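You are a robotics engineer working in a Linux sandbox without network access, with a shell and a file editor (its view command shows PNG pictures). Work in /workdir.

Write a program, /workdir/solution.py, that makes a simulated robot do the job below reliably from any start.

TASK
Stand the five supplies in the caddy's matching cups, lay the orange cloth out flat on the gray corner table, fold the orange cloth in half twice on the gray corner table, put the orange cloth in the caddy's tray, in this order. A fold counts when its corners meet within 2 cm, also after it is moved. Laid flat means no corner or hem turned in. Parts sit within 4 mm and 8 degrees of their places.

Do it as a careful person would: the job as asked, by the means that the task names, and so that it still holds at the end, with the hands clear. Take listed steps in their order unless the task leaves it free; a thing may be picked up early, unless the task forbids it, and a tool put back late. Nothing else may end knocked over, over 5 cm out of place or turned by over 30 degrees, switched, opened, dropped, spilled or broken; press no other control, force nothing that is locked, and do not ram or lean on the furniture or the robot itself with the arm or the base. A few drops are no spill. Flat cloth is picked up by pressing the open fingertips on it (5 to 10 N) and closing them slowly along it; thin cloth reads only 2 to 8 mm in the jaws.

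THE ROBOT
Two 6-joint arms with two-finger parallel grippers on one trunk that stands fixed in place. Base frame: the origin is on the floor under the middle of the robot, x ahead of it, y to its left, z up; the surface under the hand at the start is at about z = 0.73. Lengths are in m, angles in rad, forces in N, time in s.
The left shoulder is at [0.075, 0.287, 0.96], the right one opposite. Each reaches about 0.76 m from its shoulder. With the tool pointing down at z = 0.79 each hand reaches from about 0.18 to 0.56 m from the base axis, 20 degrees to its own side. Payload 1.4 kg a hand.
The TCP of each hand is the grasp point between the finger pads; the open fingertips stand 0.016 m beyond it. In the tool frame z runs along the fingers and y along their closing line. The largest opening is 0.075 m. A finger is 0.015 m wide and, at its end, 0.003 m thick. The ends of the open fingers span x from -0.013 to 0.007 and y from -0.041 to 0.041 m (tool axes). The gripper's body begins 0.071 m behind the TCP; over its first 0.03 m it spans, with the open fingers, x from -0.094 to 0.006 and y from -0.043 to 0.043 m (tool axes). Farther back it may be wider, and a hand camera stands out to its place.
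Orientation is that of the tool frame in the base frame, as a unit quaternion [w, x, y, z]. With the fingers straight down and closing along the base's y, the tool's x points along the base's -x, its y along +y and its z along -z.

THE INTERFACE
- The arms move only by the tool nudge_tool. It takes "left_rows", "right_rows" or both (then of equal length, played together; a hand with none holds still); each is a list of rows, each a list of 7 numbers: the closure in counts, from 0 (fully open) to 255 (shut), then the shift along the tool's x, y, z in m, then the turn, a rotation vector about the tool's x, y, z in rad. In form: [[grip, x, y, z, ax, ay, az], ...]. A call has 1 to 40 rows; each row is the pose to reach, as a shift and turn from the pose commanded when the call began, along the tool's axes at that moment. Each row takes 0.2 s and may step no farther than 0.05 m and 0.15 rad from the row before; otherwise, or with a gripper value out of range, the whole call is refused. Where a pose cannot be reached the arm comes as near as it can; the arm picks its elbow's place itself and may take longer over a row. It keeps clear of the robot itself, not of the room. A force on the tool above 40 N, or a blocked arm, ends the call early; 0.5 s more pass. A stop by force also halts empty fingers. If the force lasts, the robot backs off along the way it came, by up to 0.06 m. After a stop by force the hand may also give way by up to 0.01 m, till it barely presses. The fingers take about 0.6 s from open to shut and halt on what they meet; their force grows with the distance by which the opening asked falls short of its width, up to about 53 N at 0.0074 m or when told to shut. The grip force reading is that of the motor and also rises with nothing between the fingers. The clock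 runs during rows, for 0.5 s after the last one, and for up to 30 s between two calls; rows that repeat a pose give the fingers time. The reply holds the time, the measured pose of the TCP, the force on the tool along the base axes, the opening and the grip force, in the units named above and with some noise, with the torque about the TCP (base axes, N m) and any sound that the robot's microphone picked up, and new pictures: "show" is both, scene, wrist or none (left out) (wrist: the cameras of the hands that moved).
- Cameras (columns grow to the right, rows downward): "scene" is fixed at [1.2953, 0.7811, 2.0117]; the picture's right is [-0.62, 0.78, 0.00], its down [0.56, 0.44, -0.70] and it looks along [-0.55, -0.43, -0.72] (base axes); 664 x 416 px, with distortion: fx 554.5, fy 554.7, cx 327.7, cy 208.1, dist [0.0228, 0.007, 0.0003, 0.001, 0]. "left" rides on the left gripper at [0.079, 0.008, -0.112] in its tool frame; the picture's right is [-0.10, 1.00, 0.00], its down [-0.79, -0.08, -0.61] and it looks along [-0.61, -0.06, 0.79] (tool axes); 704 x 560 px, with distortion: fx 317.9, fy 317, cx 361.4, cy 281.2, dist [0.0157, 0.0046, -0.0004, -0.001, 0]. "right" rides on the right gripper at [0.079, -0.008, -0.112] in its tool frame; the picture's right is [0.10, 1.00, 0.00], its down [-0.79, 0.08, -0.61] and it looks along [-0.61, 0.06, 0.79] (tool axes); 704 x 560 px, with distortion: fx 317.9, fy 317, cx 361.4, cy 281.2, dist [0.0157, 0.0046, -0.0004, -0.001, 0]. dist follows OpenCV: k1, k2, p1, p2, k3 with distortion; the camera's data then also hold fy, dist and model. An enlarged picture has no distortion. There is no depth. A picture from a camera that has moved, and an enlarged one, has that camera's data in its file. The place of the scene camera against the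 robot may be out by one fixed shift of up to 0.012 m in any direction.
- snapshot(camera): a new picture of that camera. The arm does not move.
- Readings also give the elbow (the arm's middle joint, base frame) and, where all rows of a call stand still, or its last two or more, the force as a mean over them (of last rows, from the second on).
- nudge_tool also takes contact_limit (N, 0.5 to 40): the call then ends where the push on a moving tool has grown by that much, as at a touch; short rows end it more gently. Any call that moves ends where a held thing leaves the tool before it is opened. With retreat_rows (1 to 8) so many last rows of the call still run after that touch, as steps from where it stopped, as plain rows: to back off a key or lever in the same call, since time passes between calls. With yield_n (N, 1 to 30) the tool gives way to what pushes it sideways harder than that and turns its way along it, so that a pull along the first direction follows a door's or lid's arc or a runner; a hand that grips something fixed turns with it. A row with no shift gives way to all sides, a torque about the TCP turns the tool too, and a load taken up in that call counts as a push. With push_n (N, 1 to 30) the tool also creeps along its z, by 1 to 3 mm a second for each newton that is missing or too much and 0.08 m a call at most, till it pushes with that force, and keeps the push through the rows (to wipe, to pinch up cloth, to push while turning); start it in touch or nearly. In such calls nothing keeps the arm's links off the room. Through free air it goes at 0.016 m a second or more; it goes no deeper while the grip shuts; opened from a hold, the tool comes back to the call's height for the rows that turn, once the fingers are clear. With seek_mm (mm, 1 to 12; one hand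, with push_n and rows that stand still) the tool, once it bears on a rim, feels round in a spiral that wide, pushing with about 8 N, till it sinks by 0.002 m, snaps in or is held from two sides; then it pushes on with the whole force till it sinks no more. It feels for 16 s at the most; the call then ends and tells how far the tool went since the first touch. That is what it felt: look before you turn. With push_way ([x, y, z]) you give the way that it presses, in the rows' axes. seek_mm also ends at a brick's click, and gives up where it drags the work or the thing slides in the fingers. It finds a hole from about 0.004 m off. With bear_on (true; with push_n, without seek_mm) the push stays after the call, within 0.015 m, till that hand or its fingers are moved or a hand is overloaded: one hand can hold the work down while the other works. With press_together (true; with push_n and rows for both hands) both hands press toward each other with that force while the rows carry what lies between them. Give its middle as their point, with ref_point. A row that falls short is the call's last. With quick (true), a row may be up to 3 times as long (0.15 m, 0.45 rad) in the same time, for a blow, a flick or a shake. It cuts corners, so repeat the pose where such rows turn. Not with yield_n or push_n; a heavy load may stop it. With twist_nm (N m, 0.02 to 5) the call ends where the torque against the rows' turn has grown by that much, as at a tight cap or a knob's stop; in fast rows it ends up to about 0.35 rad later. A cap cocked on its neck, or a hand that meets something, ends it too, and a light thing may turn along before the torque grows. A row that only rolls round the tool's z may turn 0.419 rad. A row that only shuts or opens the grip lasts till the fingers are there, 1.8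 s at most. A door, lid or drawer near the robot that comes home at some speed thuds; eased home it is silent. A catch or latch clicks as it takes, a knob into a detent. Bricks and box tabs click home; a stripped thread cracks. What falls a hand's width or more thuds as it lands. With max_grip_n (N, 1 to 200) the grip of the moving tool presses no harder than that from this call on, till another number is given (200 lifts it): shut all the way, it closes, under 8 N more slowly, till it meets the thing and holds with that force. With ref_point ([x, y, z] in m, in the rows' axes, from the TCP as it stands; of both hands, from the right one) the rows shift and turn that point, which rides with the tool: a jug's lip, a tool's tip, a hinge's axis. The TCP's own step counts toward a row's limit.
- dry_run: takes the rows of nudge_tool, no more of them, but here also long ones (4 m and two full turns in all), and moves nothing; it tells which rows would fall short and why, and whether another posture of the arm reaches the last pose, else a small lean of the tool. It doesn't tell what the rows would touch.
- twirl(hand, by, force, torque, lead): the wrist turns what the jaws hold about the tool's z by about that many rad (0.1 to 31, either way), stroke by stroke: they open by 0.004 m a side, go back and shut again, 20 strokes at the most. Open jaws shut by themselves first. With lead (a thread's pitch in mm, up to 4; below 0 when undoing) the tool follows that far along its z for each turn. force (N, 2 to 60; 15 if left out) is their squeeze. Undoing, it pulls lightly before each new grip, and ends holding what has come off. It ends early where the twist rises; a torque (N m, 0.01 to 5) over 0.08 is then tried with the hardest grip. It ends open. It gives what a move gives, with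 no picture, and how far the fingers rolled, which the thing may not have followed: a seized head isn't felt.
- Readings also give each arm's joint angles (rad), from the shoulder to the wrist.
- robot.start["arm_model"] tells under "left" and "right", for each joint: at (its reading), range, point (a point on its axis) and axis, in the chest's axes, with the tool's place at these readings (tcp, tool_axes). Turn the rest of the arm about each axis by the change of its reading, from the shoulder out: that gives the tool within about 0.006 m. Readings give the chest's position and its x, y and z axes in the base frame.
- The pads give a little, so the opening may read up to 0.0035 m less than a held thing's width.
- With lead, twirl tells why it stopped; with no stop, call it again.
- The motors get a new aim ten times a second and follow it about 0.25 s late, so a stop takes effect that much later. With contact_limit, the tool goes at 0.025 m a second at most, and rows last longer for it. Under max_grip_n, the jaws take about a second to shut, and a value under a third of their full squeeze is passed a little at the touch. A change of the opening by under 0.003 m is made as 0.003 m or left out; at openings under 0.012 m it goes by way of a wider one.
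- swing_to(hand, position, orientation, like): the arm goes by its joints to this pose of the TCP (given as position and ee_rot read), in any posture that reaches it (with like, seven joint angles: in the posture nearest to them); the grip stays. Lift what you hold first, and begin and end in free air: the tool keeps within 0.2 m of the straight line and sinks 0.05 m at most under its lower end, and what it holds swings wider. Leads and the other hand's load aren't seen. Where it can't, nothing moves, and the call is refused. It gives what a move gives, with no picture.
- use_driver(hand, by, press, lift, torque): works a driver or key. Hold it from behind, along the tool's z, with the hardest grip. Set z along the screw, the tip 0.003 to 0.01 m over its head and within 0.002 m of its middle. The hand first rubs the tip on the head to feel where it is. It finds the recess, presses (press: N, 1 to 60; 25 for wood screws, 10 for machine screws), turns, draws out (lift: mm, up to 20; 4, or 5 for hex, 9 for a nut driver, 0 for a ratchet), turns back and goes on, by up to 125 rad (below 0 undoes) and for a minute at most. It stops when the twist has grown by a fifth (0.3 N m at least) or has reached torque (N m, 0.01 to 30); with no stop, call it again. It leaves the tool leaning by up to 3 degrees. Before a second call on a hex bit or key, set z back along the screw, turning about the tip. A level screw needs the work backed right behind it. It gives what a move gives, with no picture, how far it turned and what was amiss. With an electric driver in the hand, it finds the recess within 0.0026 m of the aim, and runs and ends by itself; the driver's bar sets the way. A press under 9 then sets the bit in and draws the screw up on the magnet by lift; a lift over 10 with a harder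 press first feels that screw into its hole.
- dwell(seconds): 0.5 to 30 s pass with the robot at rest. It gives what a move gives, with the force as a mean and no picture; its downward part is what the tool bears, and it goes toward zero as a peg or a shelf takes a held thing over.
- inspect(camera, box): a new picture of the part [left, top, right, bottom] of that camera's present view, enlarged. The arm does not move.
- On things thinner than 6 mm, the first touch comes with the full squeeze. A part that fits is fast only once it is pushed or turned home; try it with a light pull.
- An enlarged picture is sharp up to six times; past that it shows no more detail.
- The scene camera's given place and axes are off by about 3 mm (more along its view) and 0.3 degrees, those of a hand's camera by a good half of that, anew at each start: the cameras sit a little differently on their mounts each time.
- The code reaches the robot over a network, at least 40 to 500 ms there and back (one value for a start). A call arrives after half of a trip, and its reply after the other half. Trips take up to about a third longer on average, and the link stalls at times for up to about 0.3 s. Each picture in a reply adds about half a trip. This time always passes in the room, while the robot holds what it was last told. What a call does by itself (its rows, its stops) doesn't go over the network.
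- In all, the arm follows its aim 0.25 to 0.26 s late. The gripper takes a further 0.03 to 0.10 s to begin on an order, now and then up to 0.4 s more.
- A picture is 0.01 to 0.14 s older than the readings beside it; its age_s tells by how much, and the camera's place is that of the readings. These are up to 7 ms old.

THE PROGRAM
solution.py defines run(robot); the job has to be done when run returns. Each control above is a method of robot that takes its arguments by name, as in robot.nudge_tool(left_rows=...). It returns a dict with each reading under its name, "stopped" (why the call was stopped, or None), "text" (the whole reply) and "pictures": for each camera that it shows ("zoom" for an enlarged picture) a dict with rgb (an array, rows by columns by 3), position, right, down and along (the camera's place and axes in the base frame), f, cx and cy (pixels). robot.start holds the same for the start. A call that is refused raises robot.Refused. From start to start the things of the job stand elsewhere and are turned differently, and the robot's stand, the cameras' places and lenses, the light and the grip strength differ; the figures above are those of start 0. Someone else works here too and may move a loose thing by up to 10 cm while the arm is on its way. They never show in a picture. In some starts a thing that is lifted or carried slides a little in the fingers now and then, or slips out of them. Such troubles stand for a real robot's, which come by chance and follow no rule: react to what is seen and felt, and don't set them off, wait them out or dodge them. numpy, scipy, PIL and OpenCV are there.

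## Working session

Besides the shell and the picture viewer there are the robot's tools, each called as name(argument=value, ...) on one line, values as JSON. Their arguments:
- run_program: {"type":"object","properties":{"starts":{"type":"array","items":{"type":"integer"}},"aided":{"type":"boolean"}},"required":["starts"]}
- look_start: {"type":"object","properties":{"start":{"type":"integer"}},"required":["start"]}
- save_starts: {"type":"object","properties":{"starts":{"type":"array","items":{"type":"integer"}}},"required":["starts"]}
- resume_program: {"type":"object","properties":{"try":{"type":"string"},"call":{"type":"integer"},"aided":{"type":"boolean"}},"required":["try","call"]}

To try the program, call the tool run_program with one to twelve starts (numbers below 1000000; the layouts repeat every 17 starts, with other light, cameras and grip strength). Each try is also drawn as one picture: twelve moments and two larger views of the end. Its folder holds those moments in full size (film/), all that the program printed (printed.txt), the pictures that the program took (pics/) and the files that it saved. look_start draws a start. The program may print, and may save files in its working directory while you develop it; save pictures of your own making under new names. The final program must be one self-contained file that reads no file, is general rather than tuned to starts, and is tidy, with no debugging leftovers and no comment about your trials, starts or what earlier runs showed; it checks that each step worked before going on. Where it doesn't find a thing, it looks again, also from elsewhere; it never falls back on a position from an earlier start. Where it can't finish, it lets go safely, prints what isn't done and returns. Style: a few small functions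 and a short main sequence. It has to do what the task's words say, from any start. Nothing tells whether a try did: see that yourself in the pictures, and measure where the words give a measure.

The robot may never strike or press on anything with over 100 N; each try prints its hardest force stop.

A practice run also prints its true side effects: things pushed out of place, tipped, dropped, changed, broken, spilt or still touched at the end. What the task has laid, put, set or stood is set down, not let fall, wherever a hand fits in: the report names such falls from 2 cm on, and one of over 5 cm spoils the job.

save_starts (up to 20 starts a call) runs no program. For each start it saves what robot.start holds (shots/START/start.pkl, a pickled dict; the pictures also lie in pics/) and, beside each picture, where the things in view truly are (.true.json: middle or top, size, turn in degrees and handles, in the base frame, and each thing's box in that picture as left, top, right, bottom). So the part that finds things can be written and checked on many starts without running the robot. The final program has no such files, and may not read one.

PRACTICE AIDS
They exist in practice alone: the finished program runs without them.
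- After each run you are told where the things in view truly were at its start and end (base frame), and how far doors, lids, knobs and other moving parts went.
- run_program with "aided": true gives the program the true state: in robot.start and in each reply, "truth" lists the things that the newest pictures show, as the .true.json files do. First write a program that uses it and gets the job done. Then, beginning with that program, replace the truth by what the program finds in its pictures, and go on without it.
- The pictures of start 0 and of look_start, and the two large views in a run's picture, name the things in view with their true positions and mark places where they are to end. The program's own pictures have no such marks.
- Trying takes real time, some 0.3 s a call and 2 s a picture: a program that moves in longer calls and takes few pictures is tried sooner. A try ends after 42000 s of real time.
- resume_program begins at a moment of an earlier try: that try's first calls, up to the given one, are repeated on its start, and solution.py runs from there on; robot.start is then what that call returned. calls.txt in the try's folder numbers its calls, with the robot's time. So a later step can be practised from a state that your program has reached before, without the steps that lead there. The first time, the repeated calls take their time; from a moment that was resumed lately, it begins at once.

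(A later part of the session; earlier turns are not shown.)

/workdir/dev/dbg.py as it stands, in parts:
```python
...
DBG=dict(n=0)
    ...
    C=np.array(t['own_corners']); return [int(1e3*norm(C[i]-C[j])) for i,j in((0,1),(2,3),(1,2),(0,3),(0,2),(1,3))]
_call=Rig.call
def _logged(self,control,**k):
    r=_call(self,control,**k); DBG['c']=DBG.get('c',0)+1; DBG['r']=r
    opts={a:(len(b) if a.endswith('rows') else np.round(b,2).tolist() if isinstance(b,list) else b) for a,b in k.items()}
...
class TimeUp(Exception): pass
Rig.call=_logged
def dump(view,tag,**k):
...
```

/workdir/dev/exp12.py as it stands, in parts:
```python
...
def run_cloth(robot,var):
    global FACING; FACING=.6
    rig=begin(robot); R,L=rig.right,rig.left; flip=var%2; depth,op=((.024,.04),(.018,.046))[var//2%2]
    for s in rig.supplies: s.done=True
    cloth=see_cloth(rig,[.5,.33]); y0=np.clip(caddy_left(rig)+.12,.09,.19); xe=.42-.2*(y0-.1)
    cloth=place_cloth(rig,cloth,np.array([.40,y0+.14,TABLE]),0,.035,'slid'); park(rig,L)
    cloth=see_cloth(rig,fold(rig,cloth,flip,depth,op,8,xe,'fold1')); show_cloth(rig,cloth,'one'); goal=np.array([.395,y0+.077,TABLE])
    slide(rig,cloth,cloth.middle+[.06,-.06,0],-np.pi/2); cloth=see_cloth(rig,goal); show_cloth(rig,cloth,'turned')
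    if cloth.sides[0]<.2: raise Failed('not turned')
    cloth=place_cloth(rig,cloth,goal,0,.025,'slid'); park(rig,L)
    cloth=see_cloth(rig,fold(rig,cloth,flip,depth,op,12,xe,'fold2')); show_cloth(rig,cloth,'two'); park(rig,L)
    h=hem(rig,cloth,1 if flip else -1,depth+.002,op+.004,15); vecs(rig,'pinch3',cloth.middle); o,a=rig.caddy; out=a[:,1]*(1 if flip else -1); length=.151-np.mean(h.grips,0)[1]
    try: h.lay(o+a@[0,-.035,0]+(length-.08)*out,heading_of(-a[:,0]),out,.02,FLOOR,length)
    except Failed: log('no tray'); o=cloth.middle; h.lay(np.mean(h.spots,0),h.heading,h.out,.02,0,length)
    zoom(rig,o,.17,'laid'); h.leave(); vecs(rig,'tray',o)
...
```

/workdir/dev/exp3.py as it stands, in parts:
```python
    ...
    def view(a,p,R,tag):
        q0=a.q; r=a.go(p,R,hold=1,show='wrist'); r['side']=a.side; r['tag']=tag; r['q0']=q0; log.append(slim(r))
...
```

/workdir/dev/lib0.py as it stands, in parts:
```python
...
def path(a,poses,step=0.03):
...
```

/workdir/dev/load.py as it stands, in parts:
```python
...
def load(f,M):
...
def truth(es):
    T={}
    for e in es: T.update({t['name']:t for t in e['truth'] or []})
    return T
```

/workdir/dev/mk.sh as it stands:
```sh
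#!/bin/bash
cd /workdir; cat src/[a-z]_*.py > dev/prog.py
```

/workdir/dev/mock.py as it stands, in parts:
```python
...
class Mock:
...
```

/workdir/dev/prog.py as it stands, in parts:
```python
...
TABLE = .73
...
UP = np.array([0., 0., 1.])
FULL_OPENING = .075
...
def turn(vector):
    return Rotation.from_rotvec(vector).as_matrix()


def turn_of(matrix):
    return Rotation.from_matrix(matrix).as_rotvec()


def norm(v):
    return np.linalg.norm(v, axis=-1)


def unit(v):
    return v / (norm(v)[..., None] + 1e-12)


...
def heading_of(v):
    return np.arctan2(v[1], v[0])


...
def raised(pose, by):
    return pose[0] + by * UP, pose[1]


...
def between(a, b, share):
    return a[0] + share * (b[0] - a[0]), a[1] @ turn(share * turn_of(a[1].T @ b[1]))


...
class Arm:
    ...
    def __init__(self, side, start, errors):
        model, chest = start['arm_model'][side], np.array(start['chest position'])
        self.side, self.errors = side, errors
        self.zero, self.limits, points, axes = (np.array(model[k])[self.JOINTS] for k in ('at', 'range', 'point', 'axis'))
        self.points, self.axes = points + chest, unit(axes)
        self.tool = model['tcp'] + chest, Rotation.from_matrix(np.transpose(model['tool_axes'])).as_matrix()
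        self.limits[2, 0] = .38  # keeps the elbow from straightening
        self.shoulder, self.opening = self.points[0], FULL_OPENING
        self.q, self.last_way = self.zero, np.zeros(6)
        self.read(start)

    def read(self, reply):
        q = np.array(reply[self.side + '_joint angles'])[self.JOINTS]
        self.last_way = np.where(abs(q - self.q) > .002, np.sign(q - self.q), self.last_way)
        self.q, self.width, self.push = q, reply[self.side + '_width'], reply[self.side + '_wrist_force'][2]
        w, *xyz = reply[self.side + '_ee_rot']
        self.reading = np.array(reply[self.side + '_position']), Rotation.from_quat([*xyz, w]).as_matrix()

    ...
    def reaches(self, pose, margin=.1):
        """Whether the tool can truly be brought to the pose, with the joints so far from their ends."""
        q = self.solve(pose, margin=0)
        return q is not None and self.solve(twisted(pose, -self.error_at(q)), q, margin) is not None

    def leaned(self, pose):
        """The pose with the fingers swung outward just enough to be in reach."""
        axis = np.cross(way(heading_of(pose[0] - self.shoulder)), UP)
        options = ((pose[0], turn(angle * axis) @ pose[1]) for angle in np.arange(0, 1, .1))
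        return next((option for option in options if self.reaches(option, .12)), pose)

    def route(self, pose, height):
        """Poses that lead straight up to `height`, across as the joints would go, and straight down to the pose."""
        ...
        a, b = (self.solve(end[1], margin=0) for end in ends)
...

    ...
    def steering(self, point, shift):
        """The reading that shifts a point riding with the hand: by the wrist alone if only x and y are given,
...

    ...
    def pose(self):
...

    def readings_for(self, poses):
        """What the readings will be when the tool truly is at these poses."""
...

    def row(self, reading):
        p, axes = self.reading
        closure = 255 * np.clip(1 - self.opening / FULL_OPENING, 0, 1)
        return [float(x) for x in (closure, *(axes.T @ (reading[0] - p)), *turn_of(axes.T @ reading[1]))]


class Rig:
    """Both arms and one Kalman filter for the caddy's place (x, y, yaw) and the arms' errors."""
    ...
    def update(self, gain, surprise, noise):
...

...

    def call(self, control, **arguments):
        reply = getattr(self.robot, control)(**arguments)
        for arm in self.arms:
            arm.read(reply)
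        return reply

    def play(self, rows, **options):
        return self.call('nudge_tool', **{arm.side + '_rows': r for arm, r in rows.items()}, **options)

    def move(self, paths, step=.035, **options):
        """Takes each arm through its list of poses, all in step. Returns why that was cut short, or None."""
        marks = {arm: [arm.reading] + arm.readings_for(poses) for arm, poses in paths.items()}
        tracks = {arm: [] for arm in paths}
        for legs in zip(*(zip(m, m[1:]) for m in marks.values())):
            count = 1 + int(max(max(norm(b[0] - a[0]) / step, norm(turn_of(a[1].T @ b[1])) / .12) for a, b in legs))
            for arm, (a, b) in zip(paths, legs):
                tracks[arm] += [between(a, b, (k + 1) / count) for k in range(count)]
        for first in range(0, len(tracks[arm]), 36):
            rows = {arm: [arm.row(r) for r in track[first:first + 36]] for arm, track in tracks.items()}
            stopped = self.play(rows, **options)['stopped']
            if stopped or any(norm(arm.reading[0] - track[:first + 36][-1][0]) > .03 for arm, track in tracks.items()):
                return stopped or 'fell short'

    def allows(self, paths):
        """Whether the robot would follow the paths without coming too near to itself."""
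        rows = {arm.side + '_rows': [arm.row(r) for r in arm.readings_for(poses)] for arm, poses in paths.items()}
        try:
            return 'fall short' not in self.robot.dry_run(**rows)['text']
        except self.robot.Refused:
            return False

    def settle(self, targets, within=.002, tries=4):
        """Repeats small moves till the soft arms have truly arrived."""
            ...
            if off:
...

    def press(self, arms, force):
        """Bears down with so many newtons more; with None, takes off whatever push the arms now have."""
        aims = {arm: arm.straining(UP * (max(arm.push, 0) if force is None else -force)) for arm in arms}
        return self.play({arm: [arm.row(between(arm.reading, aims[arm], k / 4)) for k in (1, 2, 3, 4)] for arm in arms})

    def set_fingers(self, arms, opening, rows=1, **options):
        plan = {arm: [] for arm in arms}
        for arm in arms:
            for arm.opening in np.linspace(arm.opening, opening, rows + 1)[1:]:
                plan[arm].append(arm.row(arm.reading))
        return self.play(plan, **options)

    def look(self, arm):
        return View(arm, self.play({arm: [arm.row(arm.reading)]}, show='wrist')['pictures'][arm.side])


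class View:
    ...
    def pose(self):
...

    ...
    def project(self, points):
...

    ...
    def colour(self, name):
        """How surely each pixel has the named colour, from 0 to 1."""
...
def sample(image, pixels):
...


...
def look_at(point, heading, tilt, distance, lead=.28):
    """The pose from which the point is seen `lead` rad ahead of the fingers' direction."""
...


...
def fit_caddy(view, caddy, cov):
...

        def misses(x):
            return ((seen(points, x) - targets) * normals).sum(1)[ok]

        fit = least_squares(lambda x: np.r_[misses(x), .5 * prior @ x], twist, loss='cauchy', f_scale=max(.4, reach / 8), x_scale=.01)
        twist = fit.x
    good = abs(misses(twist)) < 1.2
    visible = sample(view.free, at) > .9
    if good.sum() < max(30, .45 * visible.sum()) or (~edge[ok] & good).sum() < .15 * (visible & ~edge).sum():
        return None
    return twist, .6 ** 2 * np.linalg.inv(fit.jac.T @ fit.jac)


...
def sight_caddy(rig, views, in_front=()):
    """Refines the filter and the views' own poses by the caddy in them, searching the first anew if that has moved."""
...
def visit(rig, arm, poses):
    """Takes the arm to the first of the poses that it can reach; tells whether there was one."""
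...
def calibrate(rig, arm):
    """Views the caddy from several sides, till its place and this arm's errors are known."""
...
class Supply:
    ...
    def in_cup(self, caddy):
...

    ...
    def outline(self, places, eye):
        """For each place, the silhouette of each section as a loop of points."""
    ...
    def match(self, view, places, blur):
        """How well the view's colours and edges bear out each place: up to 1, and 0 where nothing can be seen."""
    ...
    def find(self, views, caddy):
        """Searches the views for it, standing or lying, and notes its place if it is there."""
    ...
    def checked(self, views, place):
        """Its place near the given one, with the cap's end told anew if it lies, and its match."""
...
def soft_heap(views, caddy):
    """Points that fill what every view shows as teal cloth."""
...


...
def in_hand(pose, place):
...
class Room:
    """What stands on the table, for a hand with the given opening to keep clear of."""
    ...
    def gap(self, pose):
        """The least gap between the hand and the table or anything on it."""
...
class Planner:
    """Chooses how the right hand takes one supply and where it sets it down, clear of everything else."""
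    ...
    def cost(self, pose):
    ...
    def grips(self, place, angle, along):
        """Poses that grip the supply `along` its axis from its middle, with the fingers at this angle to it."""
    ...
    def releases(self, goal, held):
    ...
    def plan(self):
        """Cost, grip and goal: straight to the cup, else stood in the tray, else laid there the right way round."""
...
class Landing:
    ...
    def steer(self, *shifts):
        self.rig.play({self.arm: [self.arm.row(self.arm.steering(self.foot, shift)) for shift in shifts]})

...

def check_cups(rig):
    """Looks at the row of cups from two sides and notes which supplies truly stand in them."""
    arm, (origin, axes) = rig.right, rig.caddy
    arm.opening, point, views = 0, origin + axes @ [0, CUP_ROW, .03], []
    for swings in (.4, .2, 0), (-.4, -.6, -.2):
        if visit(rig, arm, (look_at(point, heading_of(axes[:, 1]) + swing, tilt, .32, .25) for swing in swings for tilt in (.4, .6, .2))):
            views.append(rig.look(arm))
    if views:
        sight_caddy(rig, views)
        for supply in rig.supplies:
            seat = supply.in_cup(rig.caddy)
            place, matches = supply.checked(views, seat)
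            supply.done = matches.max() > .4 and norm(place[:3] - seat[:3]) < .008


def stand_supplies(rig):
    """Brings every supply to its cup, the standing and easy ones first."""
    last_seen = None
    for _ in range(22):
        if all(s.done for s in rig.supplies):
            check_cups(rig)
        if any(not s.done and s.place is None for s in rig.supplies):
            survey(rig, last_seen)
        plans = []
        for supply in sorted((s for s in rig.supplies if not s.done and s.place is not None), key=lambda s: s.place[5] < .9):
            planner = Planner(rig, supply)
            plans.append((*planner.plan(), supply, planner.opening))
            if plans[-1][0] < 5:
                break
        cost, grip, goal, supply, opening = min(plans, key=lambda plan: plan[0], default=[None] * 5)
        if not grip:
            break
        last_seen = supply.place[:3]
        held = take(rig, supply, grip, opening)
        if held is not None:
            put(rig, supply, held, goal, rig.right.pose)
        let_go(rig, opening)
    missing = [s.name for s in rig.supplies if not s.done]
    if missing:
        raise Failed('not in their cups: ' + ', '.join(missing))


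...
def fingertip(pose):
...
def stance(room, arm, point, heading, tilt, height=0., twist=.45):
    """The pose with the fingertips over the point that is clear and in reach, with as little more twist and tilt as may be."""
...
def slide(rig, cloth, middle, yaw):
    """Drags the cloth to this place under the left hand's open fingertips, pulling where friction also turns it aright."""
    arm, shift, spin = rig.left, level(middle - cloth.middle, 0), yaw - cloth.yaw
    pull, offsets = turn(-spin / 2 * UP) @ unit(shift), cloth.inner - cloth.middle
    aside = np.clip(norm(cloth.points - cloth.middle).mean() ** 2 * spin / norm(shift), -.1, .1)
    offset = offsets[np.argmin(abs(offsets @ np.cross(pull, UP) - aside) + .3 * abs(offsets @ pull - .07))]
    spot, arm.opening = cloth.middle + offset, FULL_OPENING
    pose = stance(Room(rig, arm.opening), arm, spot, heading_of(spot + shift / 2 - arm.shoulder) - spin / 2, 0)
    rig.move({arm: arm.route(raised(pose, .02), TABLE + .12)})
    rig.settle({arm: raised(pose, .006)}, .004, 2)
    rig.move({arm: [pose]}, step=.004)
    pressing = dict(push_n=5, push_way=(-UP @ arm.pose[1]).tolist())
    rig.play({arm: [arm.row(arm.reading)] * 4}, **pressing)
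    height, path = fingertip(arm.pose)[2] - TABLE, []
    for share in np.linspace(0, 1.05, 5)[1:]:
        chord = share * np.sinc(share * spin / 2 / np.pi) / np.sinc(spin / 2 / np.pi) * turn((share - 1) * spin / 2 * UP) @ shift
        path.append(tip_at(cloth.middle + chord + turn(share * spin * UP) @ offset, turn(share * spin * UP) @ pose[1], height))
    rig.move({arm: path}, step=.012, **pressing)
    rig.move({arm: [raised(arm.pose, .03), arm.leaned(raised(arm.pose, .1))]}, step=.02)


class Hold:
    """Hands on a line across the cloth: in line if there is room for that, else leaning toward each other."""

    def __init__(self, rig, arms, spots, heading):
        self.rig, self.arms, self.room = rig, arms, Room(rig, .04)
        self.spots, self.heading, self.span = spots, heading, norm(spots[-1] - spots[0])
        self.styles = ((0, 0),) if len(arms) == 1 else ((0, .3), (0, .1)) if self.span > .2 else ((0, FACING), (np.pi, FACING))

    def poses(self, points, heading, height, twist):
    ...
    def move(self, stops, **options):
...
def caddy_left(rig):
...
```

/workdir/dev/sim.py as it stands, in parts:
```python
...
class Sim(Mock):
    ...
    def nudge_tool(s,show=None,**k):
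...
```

```bash
cd /workdir; ls runs | tr '\n' ' '; ls runs/018*; cat runs/018*start4/log.txt 2>/dev/null | cut -c1-220; cat dev/x1.py dev/load.py
```

```text
002_start0 003_start0 004_start7 005_start1 005_start11 005_start2 005_start5 006_start20 006_start3 006_start37 006_start54 006_start71 006_start88 007_start3 008_start3 009_start3 010_start20 010_start3 010_start37 010_start54 010_start71 010_start88 011_start20 011_start3 011_start37 011_start54 011_start71 011_start88 012_start0 013_start10 013_start11 013_start13 013_start14 013_start15 013_start2 013_start3 013_start4 013_start5 013_start6 013_start8 013_start9 014_start0 015_start1 015_start17 015_start22 015_start4 015_start51 015_start67 015_start71 015_start8 016_start1 016_start4 016_start51 016_start67 016_start8 017_start1 017_start104 017_start153 017_start171 017_start195 017_start4 017_start53 017_start79 017_start8 017_start98 018_start1 018_start102 018_start106 018_start122 018_start126 018_start141 018_start165 018_start183 018_start189 018_start4 runs/018_start1:
calls.txt
dry.txt
film
film.png
log.txt
pics
printed.txt
solution.py
trace.txt
views.pkl

runs/018_start102:
calls.txt
dry.txt
film
film.png
log.txt
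pics
printed.txt
solution.py
trace.txt
views.pkl
z01_start.jpg
z02_slid[410,245].jpg
z03_laid1.jpg
z04_one.jpg
z05_slid[402,182].jpg
z06_pinch2.jpg
z07_fold2.jpg
z08_two.jpg
z09_pinch3.jpg
z10_hang.jpg
z11_tray.jpg

runs/018_start106:
calls.txt
dry.txt
film
film.png
log.txt
pics
printed.txt
solution.py
trace.txt
views.pkl
z01_start.jpg
z02_slid[410,323].jpg
z03_laid1.jpg
z04_one.jpg
z05_slid[386,260].jpg
z06_pinch2.jpg
z07_fold2.jpg
z08_two.jpg
z09_pinch3.jpg
z10_hang.jpg
z11_tray.jpg

runs/018_start122:
calls.txt
dry.txt
film
film.png
log.txt
pics
printed.txt
solution.py
trace.txt
views.pkl
z01_start.jpg
z02_slid[410,230].jpg
z03_laid1.jpg
z04_one.jpg
z05_slid[405,167].jpg
z06_pinch2.jpg
z07_fold2.jpg
z08_two.jpg
z09_pinch3.jpg
z10_hang.jpg
z11_tray.jpg

runs/018_start126:
calls.txt
dry.txt
film
film.png
log.txt
pics
printed.txt
solution.py
trace.txt
views.pkl
z01_start.jpg
z02_slid[410,283].jpg
z03_laid1.jpg
z04_one.jpg
z05_slid[394,220].jpg
z06_pinch2.jpg
z07_fold2.jpg
z08_two.jpg
z09_pinch3.jpg
z10_hang.jpg
z11_tray.jpg

runs/018_start141:
calls.txt
dry.txt
film
film.png
log.txt
pics
printed.txt
solution.py
trace.txt
views.pkl
z01_start.jpg
z02_slid[410,230].jpg
z03_laid1.jpg
z04_one.jpg
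z05_slid[405,167].jpg
z06_pinch2.jpg
z07_fold2.jpg
z08_two.jpg
z09_pinch3.jpg
z10_hang.jpg
z11_tray.jpg

runs/018_start165:
calls.txt
film
film.png
log.txt
pics
printed.txt
solution.py
trace.txt
views.pkl
z01_start.jpg
z02_slid[410,230].jpg
z03_laid1.jpg
z04_one.jpg
z05_slid[405,167].jpg
z06_pinch2.jpg
z07_fold2.jpg
z08_two.jpg
z09_pinch3.jpg
z10_hang.jpg
z11_tray.jpg

runs/018_start183:
calls.txt
dry.txt
film
film.png
log.txt
pics
printed.txt
solution.py
trace.txt
views.pkl
z01_start.jpg
z02_slid[410,230].jpg
z03_laid1.jpg
z04_one.jpg
z05_slid[405,167].jpg
z06_pinch2.jpg
z07_fold2.jpg
z08_two.jpg
z09_pinch3.jpg
z10_hang.jpg
z11_tray.jpg

runs/018_start189:
calls.txt
dry.txt
film
film.png
log.txt
pics
printed.txt
solution.py
trace.txt
views.pkl
z01_start.jpg
z02_slid[410,230].jpg
z03_laid1.jpg
z04_one.jpg
z05_slid[405,167].jpg
z06_pinch2.jpg
z07_fold2.jpg
z08_two.jpg
z09_pinch3.jpg
z10_hang.jpg
z11_tray.jpg

runs/018_start4:
calls.txt
dry.txt
film
film.png
log.txt
pics
printed.txt
solution.py
trace.txt
views.pkl
72 survey [('blue',1),('yellow',1),('red',1),('white',0),('purple',0)]
72 plan ('blue',[433,-397,770],5,0.7,'cup')
91 take ('blue',[0,0,9],0.02)
102 regard blue held[-1,0,7] -1 corr[0,0,0] off[5,-3,62] m[0.9,0.3] err[0,0,1] tilt 6/6
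110 aim (2,['0,1,26/0'])
114 enter (True,'-1,1,21/0 0,1,18/2 0,1,11/1 -1,1,4/0')
119 rest -1,1,1/2 0,1,1/2 -1,0,0/2 -1,1,0/4 0,1,2/0
119 put ('blue','cup',True)
125 plan ('yellow',[255,-522,760],5,1.0,'cup')
137 take ('yellow',[4,0,17],0.0408)
148 regard yellow held[3,-1,15] 17 corr[1,1,-1] off[1,4,64] m[1.2,0.5] err[1,0,1] tilt 1/1
156 aim (2,['2,1,24/-1'])
163 enter (True,'W-1,-1,20/0 -1,-1,20/-0 W0,1,18/0 0,1,16/1 W1,-1,13/-1 1,-1,12/0 0,-1,5/0')
166 rest 0,1,4/1 1,-1,2/4 1,1,2/1
166 put ('yellow','cup',True)
171 plan ('red',[359,-441,774],5,2.5,'cup')
184 take ('red',[8,0,21],0.0147)
194 regard red held[10,-1,16] 22 corr[-1,1,-1] off[4,-3,65] m[0.8,0.6] err[0,-1,2] tilt 4/0
204 aim (3,['1,0,25/0'])
209 enter (True,'2,0,22/1 W0,-1,18/1 0,-1,14/-0 0,-2,12/0 0,-1,9/0')
213 rest 0,-2,2/2 0,-1,1/4 0,0,2/3 0,-1,2/2
213 put ('red','cup',True)
219 plan ('white',[360,-594,750],5,inf,None)
219 plan ('purple',[441,-566,744],5,16.7,'lay')
239 take ('purple',[-10,0,13],0.0237)
250 rest 0,0,5/1 1,1,1/1 1,1,0/3 1,1,0/5 1,1,0/1
250 put ('purple','lay',False)
253 plan ('white',[360,-594,750],5,11.2,'lay')
253 plan ('purple',[440,-564,746],5,17.6,'lay')
281 take ('white',[15,0,5],0.0336)
293 rest -1,2,3/0 -2,2,1/1 -2,2,1/2 -2,2,1/4 -1,4,1/1
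293 put ('white','lay',False)
296 plan ('white',[360,-593,751],5,inf,None)
296 plan ('purple',[440,-564,746],5,inf,None)
import sys,time; sys.path[:0]=['dev']
import prog as M; from prog import *; from mock import Mock; from load import *
np.set_printoptions(suppress=True,precision=3,linewidth=200)
es=load('runs/017_start4/views.pkl',M); print([(round(e['t']),e['view'].arm.side[0]) for e in es])
r=Mock(4); rig=Rig(r); rig.state[:]=es[-1]['state']; views=[e['view'] for e in es if 50<e['t']<75 and e['view'].arm.side=='right']
for s in rig.supplies:
    s.find(views,rig.caddy); print(s.colour,s.place); s.done=s.colour in('blue','yellow','red')
rig.soft=soft_heap(views); print(len(views),len(rig.soft),rig.soft.min(0),rig.soft.max(0))
for s in rig.supplies[3:]:
    P=Planner(rig,s); print(s.colour,len(P.spots),P.plan()[::2])
    for ang,along in (-.8,s.grip),(np.pi/2,0),(-np.pi/2,0):
        g=P.grips(s.place,ang,along)[0]; print(' ',ang,round(P.cost(g),1),round(P.room.gap(g),3),rig.right.reaches(g),rig.right.reaches(raised(g,.035)),P.cheapest(P.releases('stand' if ang==-.8 else 'lay',in_hand(g,s.place)),99)[0])
import pickle,glob,cv2,numpy as np
def load(f,M):
    out=[]
    with open(f,'rb') as h:
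        while True:
            try: e=pickle.load(h)
            except EOFError: break
            a=M.Arm.__new__(M.Arm); a.__dict__=e['view']['arm']; v=M.View.__new__(M.View); v.__dict__=e['view']; v.arm=a; e['view']=v; out.append(e)
            if 'jpg' in e: v.rgb=cv2.imdecode(e.pop('jpg'),1); v.whole=cv2.imdecode(e.pop('whole'),0); v.maps={}; v.free=v.without([]).free
            if 'whole' not in v.__dict__: v.whole=np.uint8(v.rgb.max(2)>0); v.hand=[v.pixels(p) for p in M.hand_parts(a.width)[:5]]
    return out
NAMES=dict(white='alcohol bottle',purple='glue stick',yellow='grease jar',red='needle tube',blue='oil bottle')
def truth(es):
    T={}
    for e in es: T.update({t['name']:t for t in e['truth'] or []})
    return T
```

```bash
cd /workdir; cut -c1-230 runs/018_start4/dry.txt | head; wc -l runs/018_start4/dry.txt; cat dev/mock.py; cat > dev/x6.py <<'E'
import sys,time; sys.path[:0]=['dev']
import prog as M; from prog import *; from mock import Mock; from load import *
np.set_printoptions(suppress=True,precision=3,linewidth=200)
es=load('runs/018_start4/views.pkl',M); print([(round(e['t']),e['view'].arm.side[0]) for e in es])
r=Mock(4); rig=Rig(r); rig.state[:]=es[-1]['state']; views=[e['view'] for e in es if 50<e['t']<75 and e['view'].arm.side=='right']
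for s in rig.supplies:
    s.find(views,rig.caddy); s.done=s.colour in('blue','yellow','red')
rig.soft=soft_heap(views,rig.caddy); print(len(rig.soft))
for e in es[-3:]:
  d=e['arms'][1]; rig.right.q,rig.right.last_way,rig.right.reading=d['q'],d['last_way'],d['reading']; print('t',e['t'],d['last_way'])
  for s in rig.supplies[3:]:
    P=Planner(rig,s); t=time.time(); print(s.colour,s.place,len(P.spots),P.plan()[::2],time.time()-t)
    for ang,along in (np.pi/2,0),(-np.pi/2,0):
        g=P.grips(s.place,ang,along)[0]; rel=P.releases('lay',in_hand(g,s.place)); c=sorted((round(sum(map(P.cost,p)),1),[int(rig.right.reaches(raised(x,u))) for x in p for u in(.035,0)]) for p in rel)[:5]
        print(' ',round(ang,1),round(P.cost(g),1),round(P.room.gap(g),3),rig.right.reaches(g),rig.right.reaches(raised(g,.035)),c)
E
python dev/x6.py
```

```text
218.8 [('right', 8, array([ 0.36 , -0.594,  0.755]))] right hand would fall short: row 6 (row 6: joint 4, 6 at its end (1 is at the shoulder); short by 0.074 m and 3.281 rad; another p
218.8 [('right', 8, array([ 0.36 , -0.609,  0.755]))] right hand would fall short: row 6 (row 6: joint 4, 6 at its end (1 is at the shoulder); short by 0.077 m and 3.316 rad; another p
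218.8 [('right', 8, array([ 0.361, -0.579,  0.755]))] right hand would fall short: row 6 (row 6: joint 4, 6 at its end (1 is at the shoulder); short by 0.07 m and 3.264 rad; another po
218.8 [('right', 8, array([ 0.36 , -0.594,  0.755]))] right hand would fall short: row 6 (row 6: joint 4, 6 at its end (1 is at the shoulder); short by 0.074 m and 3.281 rad; another p
218.8 [('right', 8, array([ 0.36 , -0.609,  0.755]))] right hand would fall short: row 6 (row 6: joint 4 at its end (1 is at the shoulder); short by 0.079 m and 3.368 rad; another post
218.8 [('right', 8, array([ 0.361, -0.579,  0.755]))] right hand would fall short: row 6 (row 6: joint 4, 6 at its end (1 is at the shoulder); short by 0.072 m and 3.246 rad; another p
218.8 [('right', 8, array([ 0.36 , -0.594,  0.755]))] right hand would fall short: row 6 (row 6: joint 4 at its end (1 is at the shoulder); short by 0.075 m and 3.281 rad; another post
218.8 [('right', 8, array([ 0.36 , -0.609,  0.755]))] right hand would fall short: row 6 (row 6: joint 4 at its end (1 is at the shoulder); short by 0.08 m and 3.368 rad; another postu
218.8 [('right', 8, array([ 0.361, -0.579,  0.755]))] right hand would fall short: row 6 (row 6: joint 4, 6 at its end (1 is at the shoulder); short by 0.071 m and 3.229 rad; another p
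238.9 [('right', 8, array([ 0.415, -0.119,  0.751]))] right hand would fall short: row 6, 7, 8 (row 6: joint 4 at its end (1 is at the shoulder); short by 0.064 m and 2.932 rad; anothe
172 runs/018_start4/dry.txt
import pickle,json,glob,numpy as np
from scipy.spatial.transform import Rotation as Ro
class Refused(Exception): pass
class Mock:
    Refused=Refused
    def __init__(s,k):
        s.start=pickle.load(open(f'/workdir/shots/{k%17}/start.pkl','rb')); s.T={}; s.dry=0
        for f in glob.glob(f'/workdir/shots/{k%17}/pics/*.true.json'): s.T.update({t['name']:t for t in json.load(open(f))['things']})
    def dry_run(s,**k): s.dry+=1; return dict(text='every row is in reach')
[(8, 'l'), (14, 'l'), (19, 'l'), (24, 'l'), (31, 'r'), (35, 'r'), (40, 'r'), (45, 'r'), (52, 'r'), (57, 'r'), (67, 'r'), (72, 'r'), (86, 'r'), (101, 'l'), (102, 'r'), (106, 'l'), (106, 'r'), (132, 'r'), (147, 'l'), (148, 'r'), (152, 'l'), (153, 'r'), (179, 'r'), (194, 'l'), (194, 'r'), (198, 'l'), (199, 'r'), (233, 'r'), (276, 'r')]
1965
t 199.4 [ 1.  1.  1. -1.  1.  1.]
white [ 0.36  -0.594  0.75  -0.019 -1.     0.024] 5 (np.float64(11.535695993392373), 'lay') 2.5079452991485596
  1.6 0.7 0.029 True True [(np.float64(2.9), [0, 0, 1, 1]), (np.float64(2.9), [0, 0, 1, 1]), (np.float64(2.9), [0, 0, 1, 1]), (np.float64(2.9), [0, 0, 1, 1]), (np.float64(2.9), [0, 0, 1, 1])]
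  -1.6 0.6 0.028 False False [(np.float64(2.1), [1, 1, 1, 1]), (np.float64(2.1), [1, 1, 1, 1]), (np.float64(2.1), [1, 1, 1, 1]), (np.float64(2.1), [1, 1, 1, 1]), (np.float64(2.1), [1, 1, 1, 1])]
purple [ 0.442 -0.566  0.744  0.036 -0.999  0.038] 5 (np.float64(16.5240387206141), 'lay') 2.582454204559326
  1.6 8.8 0.001 True True [(np.float64(2.9), [0, 0, 1, 1]), (np.float64(2.9), [1, 1, 0, 0]), (np.float64(2.9), [1, 1, 0, 0]), (np.float64(2.9), [1, 1, 0, 0]), (np.float64(2.9), [1, 1, 1, 1])]
  -1.6 0.6 0.012 False False [(np.float64(2.1), [1, 1, 1, 1]), (np.float64(2.1), [1, 1, 1, 1]), (np.float64(2.1), [1, 1, 1, 1]), (np.float64(2.2), [1, 1, 1, 1]), (np.float64(2.2), [1, 1, 1, 1])]
t 233.2 [-1. -1.  1.  1.  1.  1.]
white [ 0.36  -0.594  0.75  -0.019 -1.     0.024] 5 (np.float64(10.997665362923367), 'lay') 1.4513800144195557
  1.6 0.1 0.029 True True [(np.float64(2.9), [0, 0, 1, 1]), (np.float64(2.9), [0, 0, 1, 1]), (np.float64(2.9), [0, 0, 1, 1]), (np.float64(2.9), [0, 0, 1, 1]), (np.float64(2.9), [0, 0, 1, 1])]
  -1.6 1.1 0.028 False False [(np.float64(2.4), [1, 1, 1, 1]), (np.float64(2.4), [1, 1, 1, 1]), (np.float64(2.4), [1, 1, 1, 1]), (np.float64(2.4), [1, 1, 1, 1]), (np.float64(2.4), [1, 1, 1, 1])]
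purple [ 0.442 -0.566  0.744  0.036 -0.999  0.038] 5 (np.float64(16.040434802373667), 'lay') 2.4456918239593506
  1.6 8.2 0.001 True True [(np.float64(2.9), [0, 0, 1, 1]), (np.float64(2.9), [0, 0, 1, 1]), (np.float64(2.9), [0, 0, 1, 1]), (np.float64(2.9), [0, 0, 1, 1]), (np.float64(2.9), [0, 0, 1, 1])]
  -1.6 1.1 0.012 False False [(np.float64(2.4), [1, 1, 1, 1]), (np.float64(2.4), [1, 1, 1, 1]), (np.float64(2.4), [1, 1, 1, 1]), (np.float64(2.5), [1, 1, 1, 1]), (np.float64(2.5), [1, 1, 1, 1])]
t 276.2 [-1.  1. -1.  1. -1. -1.]
white [ 0.36  -0.594  0.75  -0.019 -1.     0.024] 5 (np.float64(10.966421518825197), 'lay') 1.3455896377563477
  1.6 0.1 0.029 True True [(np.float64(2.9), [0, 0, 1, 1]), (np.float64(2.9), [0, 0, 1, 1]), (np.float64(2.9), [0, 0, 1, 1]), (np.float64(2.9), [0, 0, 1, 1]), (np.float64(2.9), [0, 0, 1, 1])]
  -1.6 1.1 0.028 False False [(np.float64(2.4), [1, 1, 1, 1]), (np.float64(2.4), [1, 1, 1, 1]), (np.float64(2.5), [1, 1, 1, 1]), (np.float64(2.5), [1, 1, 1, 1]), (np.float64(2.5), [1, 1, 1, 1])]
purple [ 0.442 -0.566  0.744  0.036 -0.999  0.038] 5 (np.float64(16.080274581505428), 'lay') 2.4402196407318115
  1.6 8.2 0.001 True True [(np.float64(2.9), [0, 0, 1, 1]), (np.float64(2.9), [0, 0, 1, 1]), (np.float64(2.9), [0, 0, 1, 1]), (np.float64(2.9), [0, 0, 1, 1]), (np.float64(2.9), [0, 0, 1, 1])]
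  -1.6 1.0 0.012 False False [(np.float64(2.4), [1, 1, 1, 1]), (np.float64(2.5), [1, 1, 1, 1]), (np.float64(2.5), [1, 1, 1, 1]), (np.float64(2.5), [1, 1, 1, 1]), (np.float64(2.5), [1, 1, 1, 1])]
```

```bash
cd /workdir
python - <<'E'
import re
s=open('src/a_base.py').read()
s=s.replace('''    def row(self, reading):
        p, axes = self.reading
        closure = 255 * np.clip(1 - self.opening / FULL_OPENING, 0, 1)
        return [float(x) for x in (closure, *(axes.T @ (reading[0] - p)), *turn_of(axes.T @ reading[1]))]
''','''    def rows(self, readings, opening=None):
        """The rows that lead through these readings while the fingers go evenly to the opening."""
        (p, axes), rows, spin = self.reading, [], np.zeros(3)
        openings = np.linspace(self.opening, self.opening if opening is None else opening, len(readings) + 1)[1:]
        for (position, turned), self.opening in zip(readings, openings):
            short = turn_of(axes.T @ turned)
            spin = min(short, short - 2 * np.pi * unit(short), key=lambda v: norm(v - spin))
            rows.append(np.r_[255 * np.clip(1 - self.opening / FULL_OPENING, 0, 1), (position - p) @ axes, spin].tolist())
        return rows
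''')
s=s.replace('''    def call(self, control, **arguments):
        reply = getattr(self.robot, control)(**arguments)
        for arm in self.arms:
            arm.read(reply)
        return reply

    def play(self, rows, **options):
        return self.call('nudge_tool', **{arm.side + '_rows': r for arm, r in rows.items()}, **options)
''','''    def play(self, tracks, opening=None, **options):
        """One call that takes each arm through its list of readings."""
        reply = self.robot.nudge_tool(**{arm.side + '_rows': arm.rows(track, opening) for arm, track in tracks.items()}, **options)
        for arm in self.arms:
            arm.read(reply)
        return reply
''')
s=s.replace('''        for first in range(0, len(tracks[arm]), 36):
            rows = {arm: [arm.row(r) for r in track[first:first + 36]] for arm, track in tracks.items()}
            stopped = self.play(rows, **options)['stopped']
            if stopped or any(norm(arm.reading[0] - track[:first + 36][-1][0]) > .03 for arm, track in tracks.items()):
''','''        for first in range(0, len(tracks[arm]), 26):
            part = {arm: track[first:first + 26] for arm, track in tracks.items()}
            stopped = self.play(part, **options)['stopped']
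            if stopped or any(norm(arm.reading[0] - track[-1][0]) > .03 for arm, track in part.items()):
''')
s=s.replace("rows = {arm.side + '_rows': [arm.row(r) for r in arm.readings_for(poses)] for arm, poses in paths.items()}","rows = {arm.side + '_rows': arm.rows(arm.readings_for(poses)) for arm, poses in paths.items()}")
s=s.replace("return self.play({arm: [arm.row(between(arm.reading, aims[arm], k / 4)) for k in (1, 2, 3, 4)] for arm in arms})","return self.play({arm: [between(arm.reading, aims[arm], k / 4) for k in (1, 2, 3, 4)] for arm in arms})")
s=s.replace('''        plan = {arm: [] for arm in arms}
        for arm in arms:
            for arm.opening in np.linspace(arm.opening, opening, rows + 1)[1:]:
                plan[arm].append(arm.row(arm.reading))
        return self.play(plan, **options)
''','''        return self.play({arm: [arm.reading] * rows for arm in arms}, opening, **options)
''')
s=s.replace("self.play({arm: [arm.row(arm.reading)]}, show='wrist')","self.play({arm: [arm.reading]}, show='wrist')")
open('src/a_base.py','w').write(s)
s=open('src/d_supplies.py').read()
s=s.replace("[self.arm.row(self.arm.steering(self.foot, shift)) for shift in shifts]","[self.arm.steering(self.foot, shift) for shift in shifts]")
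open('src/d_supplies.py','w').write(s)
s=open('src/f_cloth.py').read()
s=s.replace("rig.play({arm: [arm.row(arm.reading)] * 4}, **pressing)","rig.play({arm: [arm.reading] * 4}, **pressing)")
open('src/f_cloth.py','w').write(s)
s=open('dev/dbg.py').read()
s=s.replace('''_call=Rig.call
def _logged(self,control,**k):
    r=_call(self,control,**k); DBG['c']''','''_call=Rig.play
def _logged(self,tracks,opening=None,**k):
    r=_call(self,tracks,opening,**k); k.update({a.side+'_rows':t for a,t in tracks.items()}); DBG['c']''').replace("Rig.call=_logged","Rig.play=_logged")
s=s.replace("[arm.row(r) for r in arm.readings_for(poses)]","arm.rows(arm.readings_for(poses))")
open('dev/dbg.py','w').write(s)
E
grep -n "\.row(\|\.call(" src/*.py dev/dbg.py dev/sup.py dev/exp12.py; dev/mk.sh
cat > dev/x7.py <<'E'
import sys,time; sys.path[:0]=['dev']
import prog as M; from prog import *; from mock import Mock; from load import *
np.set_printoptions(suppress=True,precision=3,linewidth=200)
es=load('runs/018_start1/views.pkl',M); print([(round(e['t']),e['view'].arm.side[0]) for e in es][-22:])
r=Mock(1); rig=Rig(r); k=[i for i,e in enumerate(es) if all(e['done'])][:2]; rig.state[:]=es[k[-1]+1]['state']; views=[es[i]['view'] for i in k]
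for v in views: v.arm.errors=rig.right.errors
for s in rig.supplies: s.done=True
print(sight_caddy(rig,views)); T=truth(es); ims=[v.rgb.copy() for v in views]
for s in rig.supplies:
    seat=s.in_cup(rig.caddy); place,m=s.checked(views,seat); print(s.colour,(place-seat),m,[s.match(v,seat[None],1.5) for v in views],T[s.name]['centre'],T[s.name]['tilt'])
    for v,im in zip(views,ims):
        for p in v.project(s.outline(place[None],v.eye)).reshape(-1,2): cv2.circle(im,tuple(p.round().astype(int).tolist()),1,(255,0,255),-1)
cv2.imwrite('dev/s1.png',np.hstack([im[60:400,120:600] for im in ims])[...,::-1])
E
python dev/x7.py
```

```text
[(297, 'l'), (298, 'r'), (341, 'r'), (359, 'l'), (360, 'r'), (364, 'l'), (366, 'r'), (402, 'r'), (406, 'r'), (416, 'r'), (422, 'r'), (430, 'r'), (435, 'r'), (444, 'r'), (450, 'r'), (458, 'r'), (464, 'r'), (474, 'r'), (480, 'r'), (489, 'r'), (495, 'r'), (508, 'r')]
False
blue [-0.001  0.    -0.001  0.009  0.007 -0.   ] [0.656 0.624] [array([0.634]), array([0.63])] [0.557, -0.268, 0.769] 0
yellow [-0.     0.001 -0.    -0.004 -0.001 -0.   ] [0.655 0.917] [array([0.641]), array([0.905])] [0.538, -0.191, 0.756] 0
red [-0.001  0.001 -0.    -0.002  0.004 -0.   ] [0.834 0.996] [array([0.715]), array([0.964])] [0.549, -0.234, 0.771] 0
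white [-0.002  0.002  0.     0.009 -0.002 -0.   ] [0.006 0.141] [array([-0.069]), array([0.004])] [0.514, -0.097, 0.781] 0
purple [ 0.     0.001  0.    -0.008  0.001 -0.   ] [0.548 0.715] [array([0.503]), array([0.581])] [0.527, -0.142, 0.776] 0
```

View /workdir/dev/s1.png

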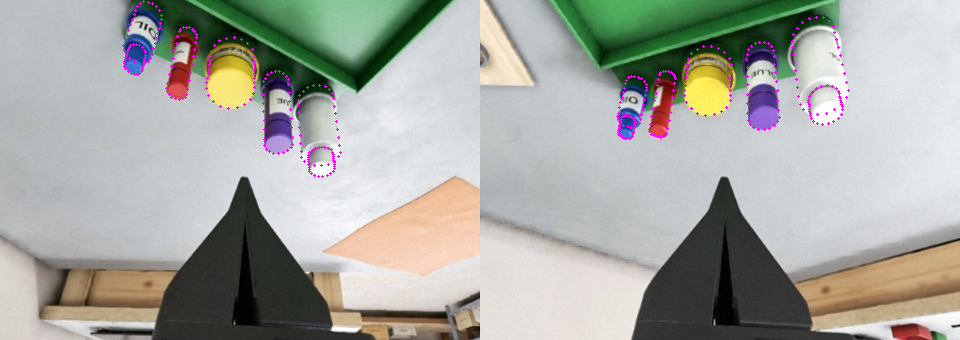

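```bash
cd /workdir; cat >> dev/x7.py <<'E'
for s in rig.supplies:
    seat=s.in_cup(rig.caddy); place,m=s.checked(views,seat); print(s.colour,[sample(v.colour(s.colour),v.project(place[None,:3]+s.half*UP)) for v in views])
import types
src=open('dev/prog.py').read(); src=src.replace("    if good.sum() < max(30","    print('good',good.sum(),'vis',visible.sum(),'rim',(~edge[ok]&good).sum(),(visible&~edge).sum(),twist)\n    if good.sum() < max(30")
N=types.ModuleType('n'); exec(src,N.__dict__); M.fit_caddy=N.fit_caddy; print(sight_caddy(rig,views))
cv2.imwrite('dev/s1.png',np.hstack([cv2.resize(v.rgb,None,fx=.6,fy=.6) for v in views])[...,::-1])
E
python dev/x7.py | tail -11
```

```text
purple [ 0.     0.001  0.    -0.008  0.001 -0.   ] [0.548 0.715] [array([0.503]), array([0.581])] [0.527, -0.142, 0.776] 0
blue [array([1.], dtype=float32), array([1.], dtype=float32)]
yellow [array([0.561], dtype=float32), array([0.997], dtype=float32)]
red [array([1.], dtype=float32), array([1.], dtype=float32)]
white [array([0.823], dtype=float32), array([0.572], dtype=float32)]
purple [array([0.315], dtype=float32), array([1.], dtype=float32)]
good 22 vis 39 rim 0 10 [-0.003  0.003  0.001 -0.018 -0.008 -0.002]
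good 21 vis 39 rim 0 13 [ 0.001  0.     0.    -0.003  0.002 -0.005]
good 22 vis 38 rim 0 9 [ 0.009  0.013  0.002 -0.023 -0.014 -0.074]
good 21 vis 39 rim 0 13 [ 0.018  0.01   0.    -0.002  0.002 -0.072]
False
```

View /workdir/dev/s1.png

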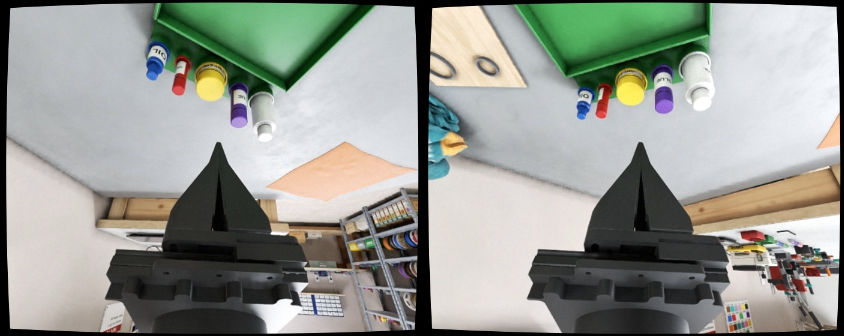

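```bash
cd /workdir; python - <<'E'
s=open('src/a_base.py').read()
s=s.replace("(~edge[ok] & good).sum() < .15 * (visible & ~edge).sum():","(~edge[ok] & good).sum() < .17 * (visible & ~edge).sum() - 4:")
open('src/a_base.py','w').write(s)
s=open('src/d_supplies.py').read()
a=s.index("def check_cups"); b=s.index("def stand_supplies")
s=s[:a]+'''def view_caddy(rig):
    """Views of the caddy from two sides by the right hand, by which its place is refined."""
    arm, (origin, axes), views = rig.right, rig.caddy, []
    arm.opening, point = 0, origin + .03 * axes[:, 1]
    for swings in (.4, .2, 0), (-.4, -.6, -.2):
        if visit(rig, arm, (look_at(point, heading_of(axes[:, 1]) + swing, tilt, .35) for swing in swings for tilt in (.3, .5, .1))):
            views.append(rig.look(arm))
    if not views or not sight_caddy(rig, views):
        calibrate(rig, arm)
    return views


def check_cups(rig):
    """Notes which supplies truly stand in their cups; of a white one in the shade only the cap stands out."""
    views = view_caddy(rig)
    for supply in rig.supplies:
        seat = supply.in_cup(rig.caddy)
        place, matches = supply.checked(views, seat)
        cap = max(sample(view.colour('white'), view.project(place[None, :3] + supply.half * UP))[0] for view in views)
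        supply.done = norm(place[:3] - seat[:3]) < .008 and (matches.max() > .4 or supply.colour == 'white' and cap > .3)


'''+s[b:]
open('src/d_supplies.py','w').write(s)
s=open('src/f_cloth.py').read()
a=s.index("    spot, arm.opening = cloth.middle"); b=s.index("class Hold")
s=s[:a]+'''    room, heading, path = Room(rig, FULL_OPENING), heading_of(cloth.middle + offset + shift / 2 - arm.shoulder) - spin / 2, []
    for share in np.linspace(0, 1.05, 5):
        chord = share * np.sinc(share * spin / 2 / np.pi) / np.sinc(spin / 2 / np.pi) * turn((share - 1) * spin / 2 * UP) @ shift
        path.append(stance(room, arm, cloth.middle + chord + turn(share * spin * UP) @ offset, heading + share * spin, 0))
    arm.opening = FULL_OPENING
    rig.move({arm: arm.route(raised(path[0], .02), TABLE + .12)})
    rig.settle({arm: raised(path[0], .006)}, .004, 2)
    rig.move({arm: path[:1]}, step=.004)
    pressing = dict(push_n=5, push_way=(-UP @ arm.pose[1]).tolist())
    rig.play({arm: [arm.reading] * 4}, **pressing)
    rig.move({arm: [raised(pose, fingertip(arm.pose)[2] - TABLE) for pose in path[1:]]}, step=.012, **pressing)
    rig.move({arm: [raised(arm.pose, .03), arm.leaned(raised(arm.pose, .1))]}, step=.02)


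'''+s[b:]
open('src/f_cloth.py','w').write(s)
s=open('dev/exp12.py').read()
s=s.replace("y0=np.clip(caddy_left(rig)+.12,.09,.19)","y0=np.clip(caddy_left(rig)+.085,.09,.155)")
open('dev/exp12.py','w').write(s)
E
dev/mk.sh; cat dev/prog.py dev/dbg.py dev/sup.py dev/exp12.py > solution.py; python dev/lint.py solution.py;  python dev/x5.py 51 52 54 55 57 58 60 68 71 72 74 75 77 81 2>&1 | tail -40
```

```text
51 0 tray []
52 1 tray [('right', [0.446, -0.272, 0.962], 164), ('right', [0.435, -0.281, 0.966], 164)]
  fail right [231, -319] h 0.098 head 102 [([180, 892], 58, True), ([258, 892], 60, False), ([327, 892], 59, False)]
54 3 tray []
55 4 tray []
57 6 tray []
58 7 tray []
60 9 tray []
68 0 tray []
71 3 tray []
72 4 tray []
74 6 tray []
75 7 tray []
77 9 tray []
81 13 tray []
```

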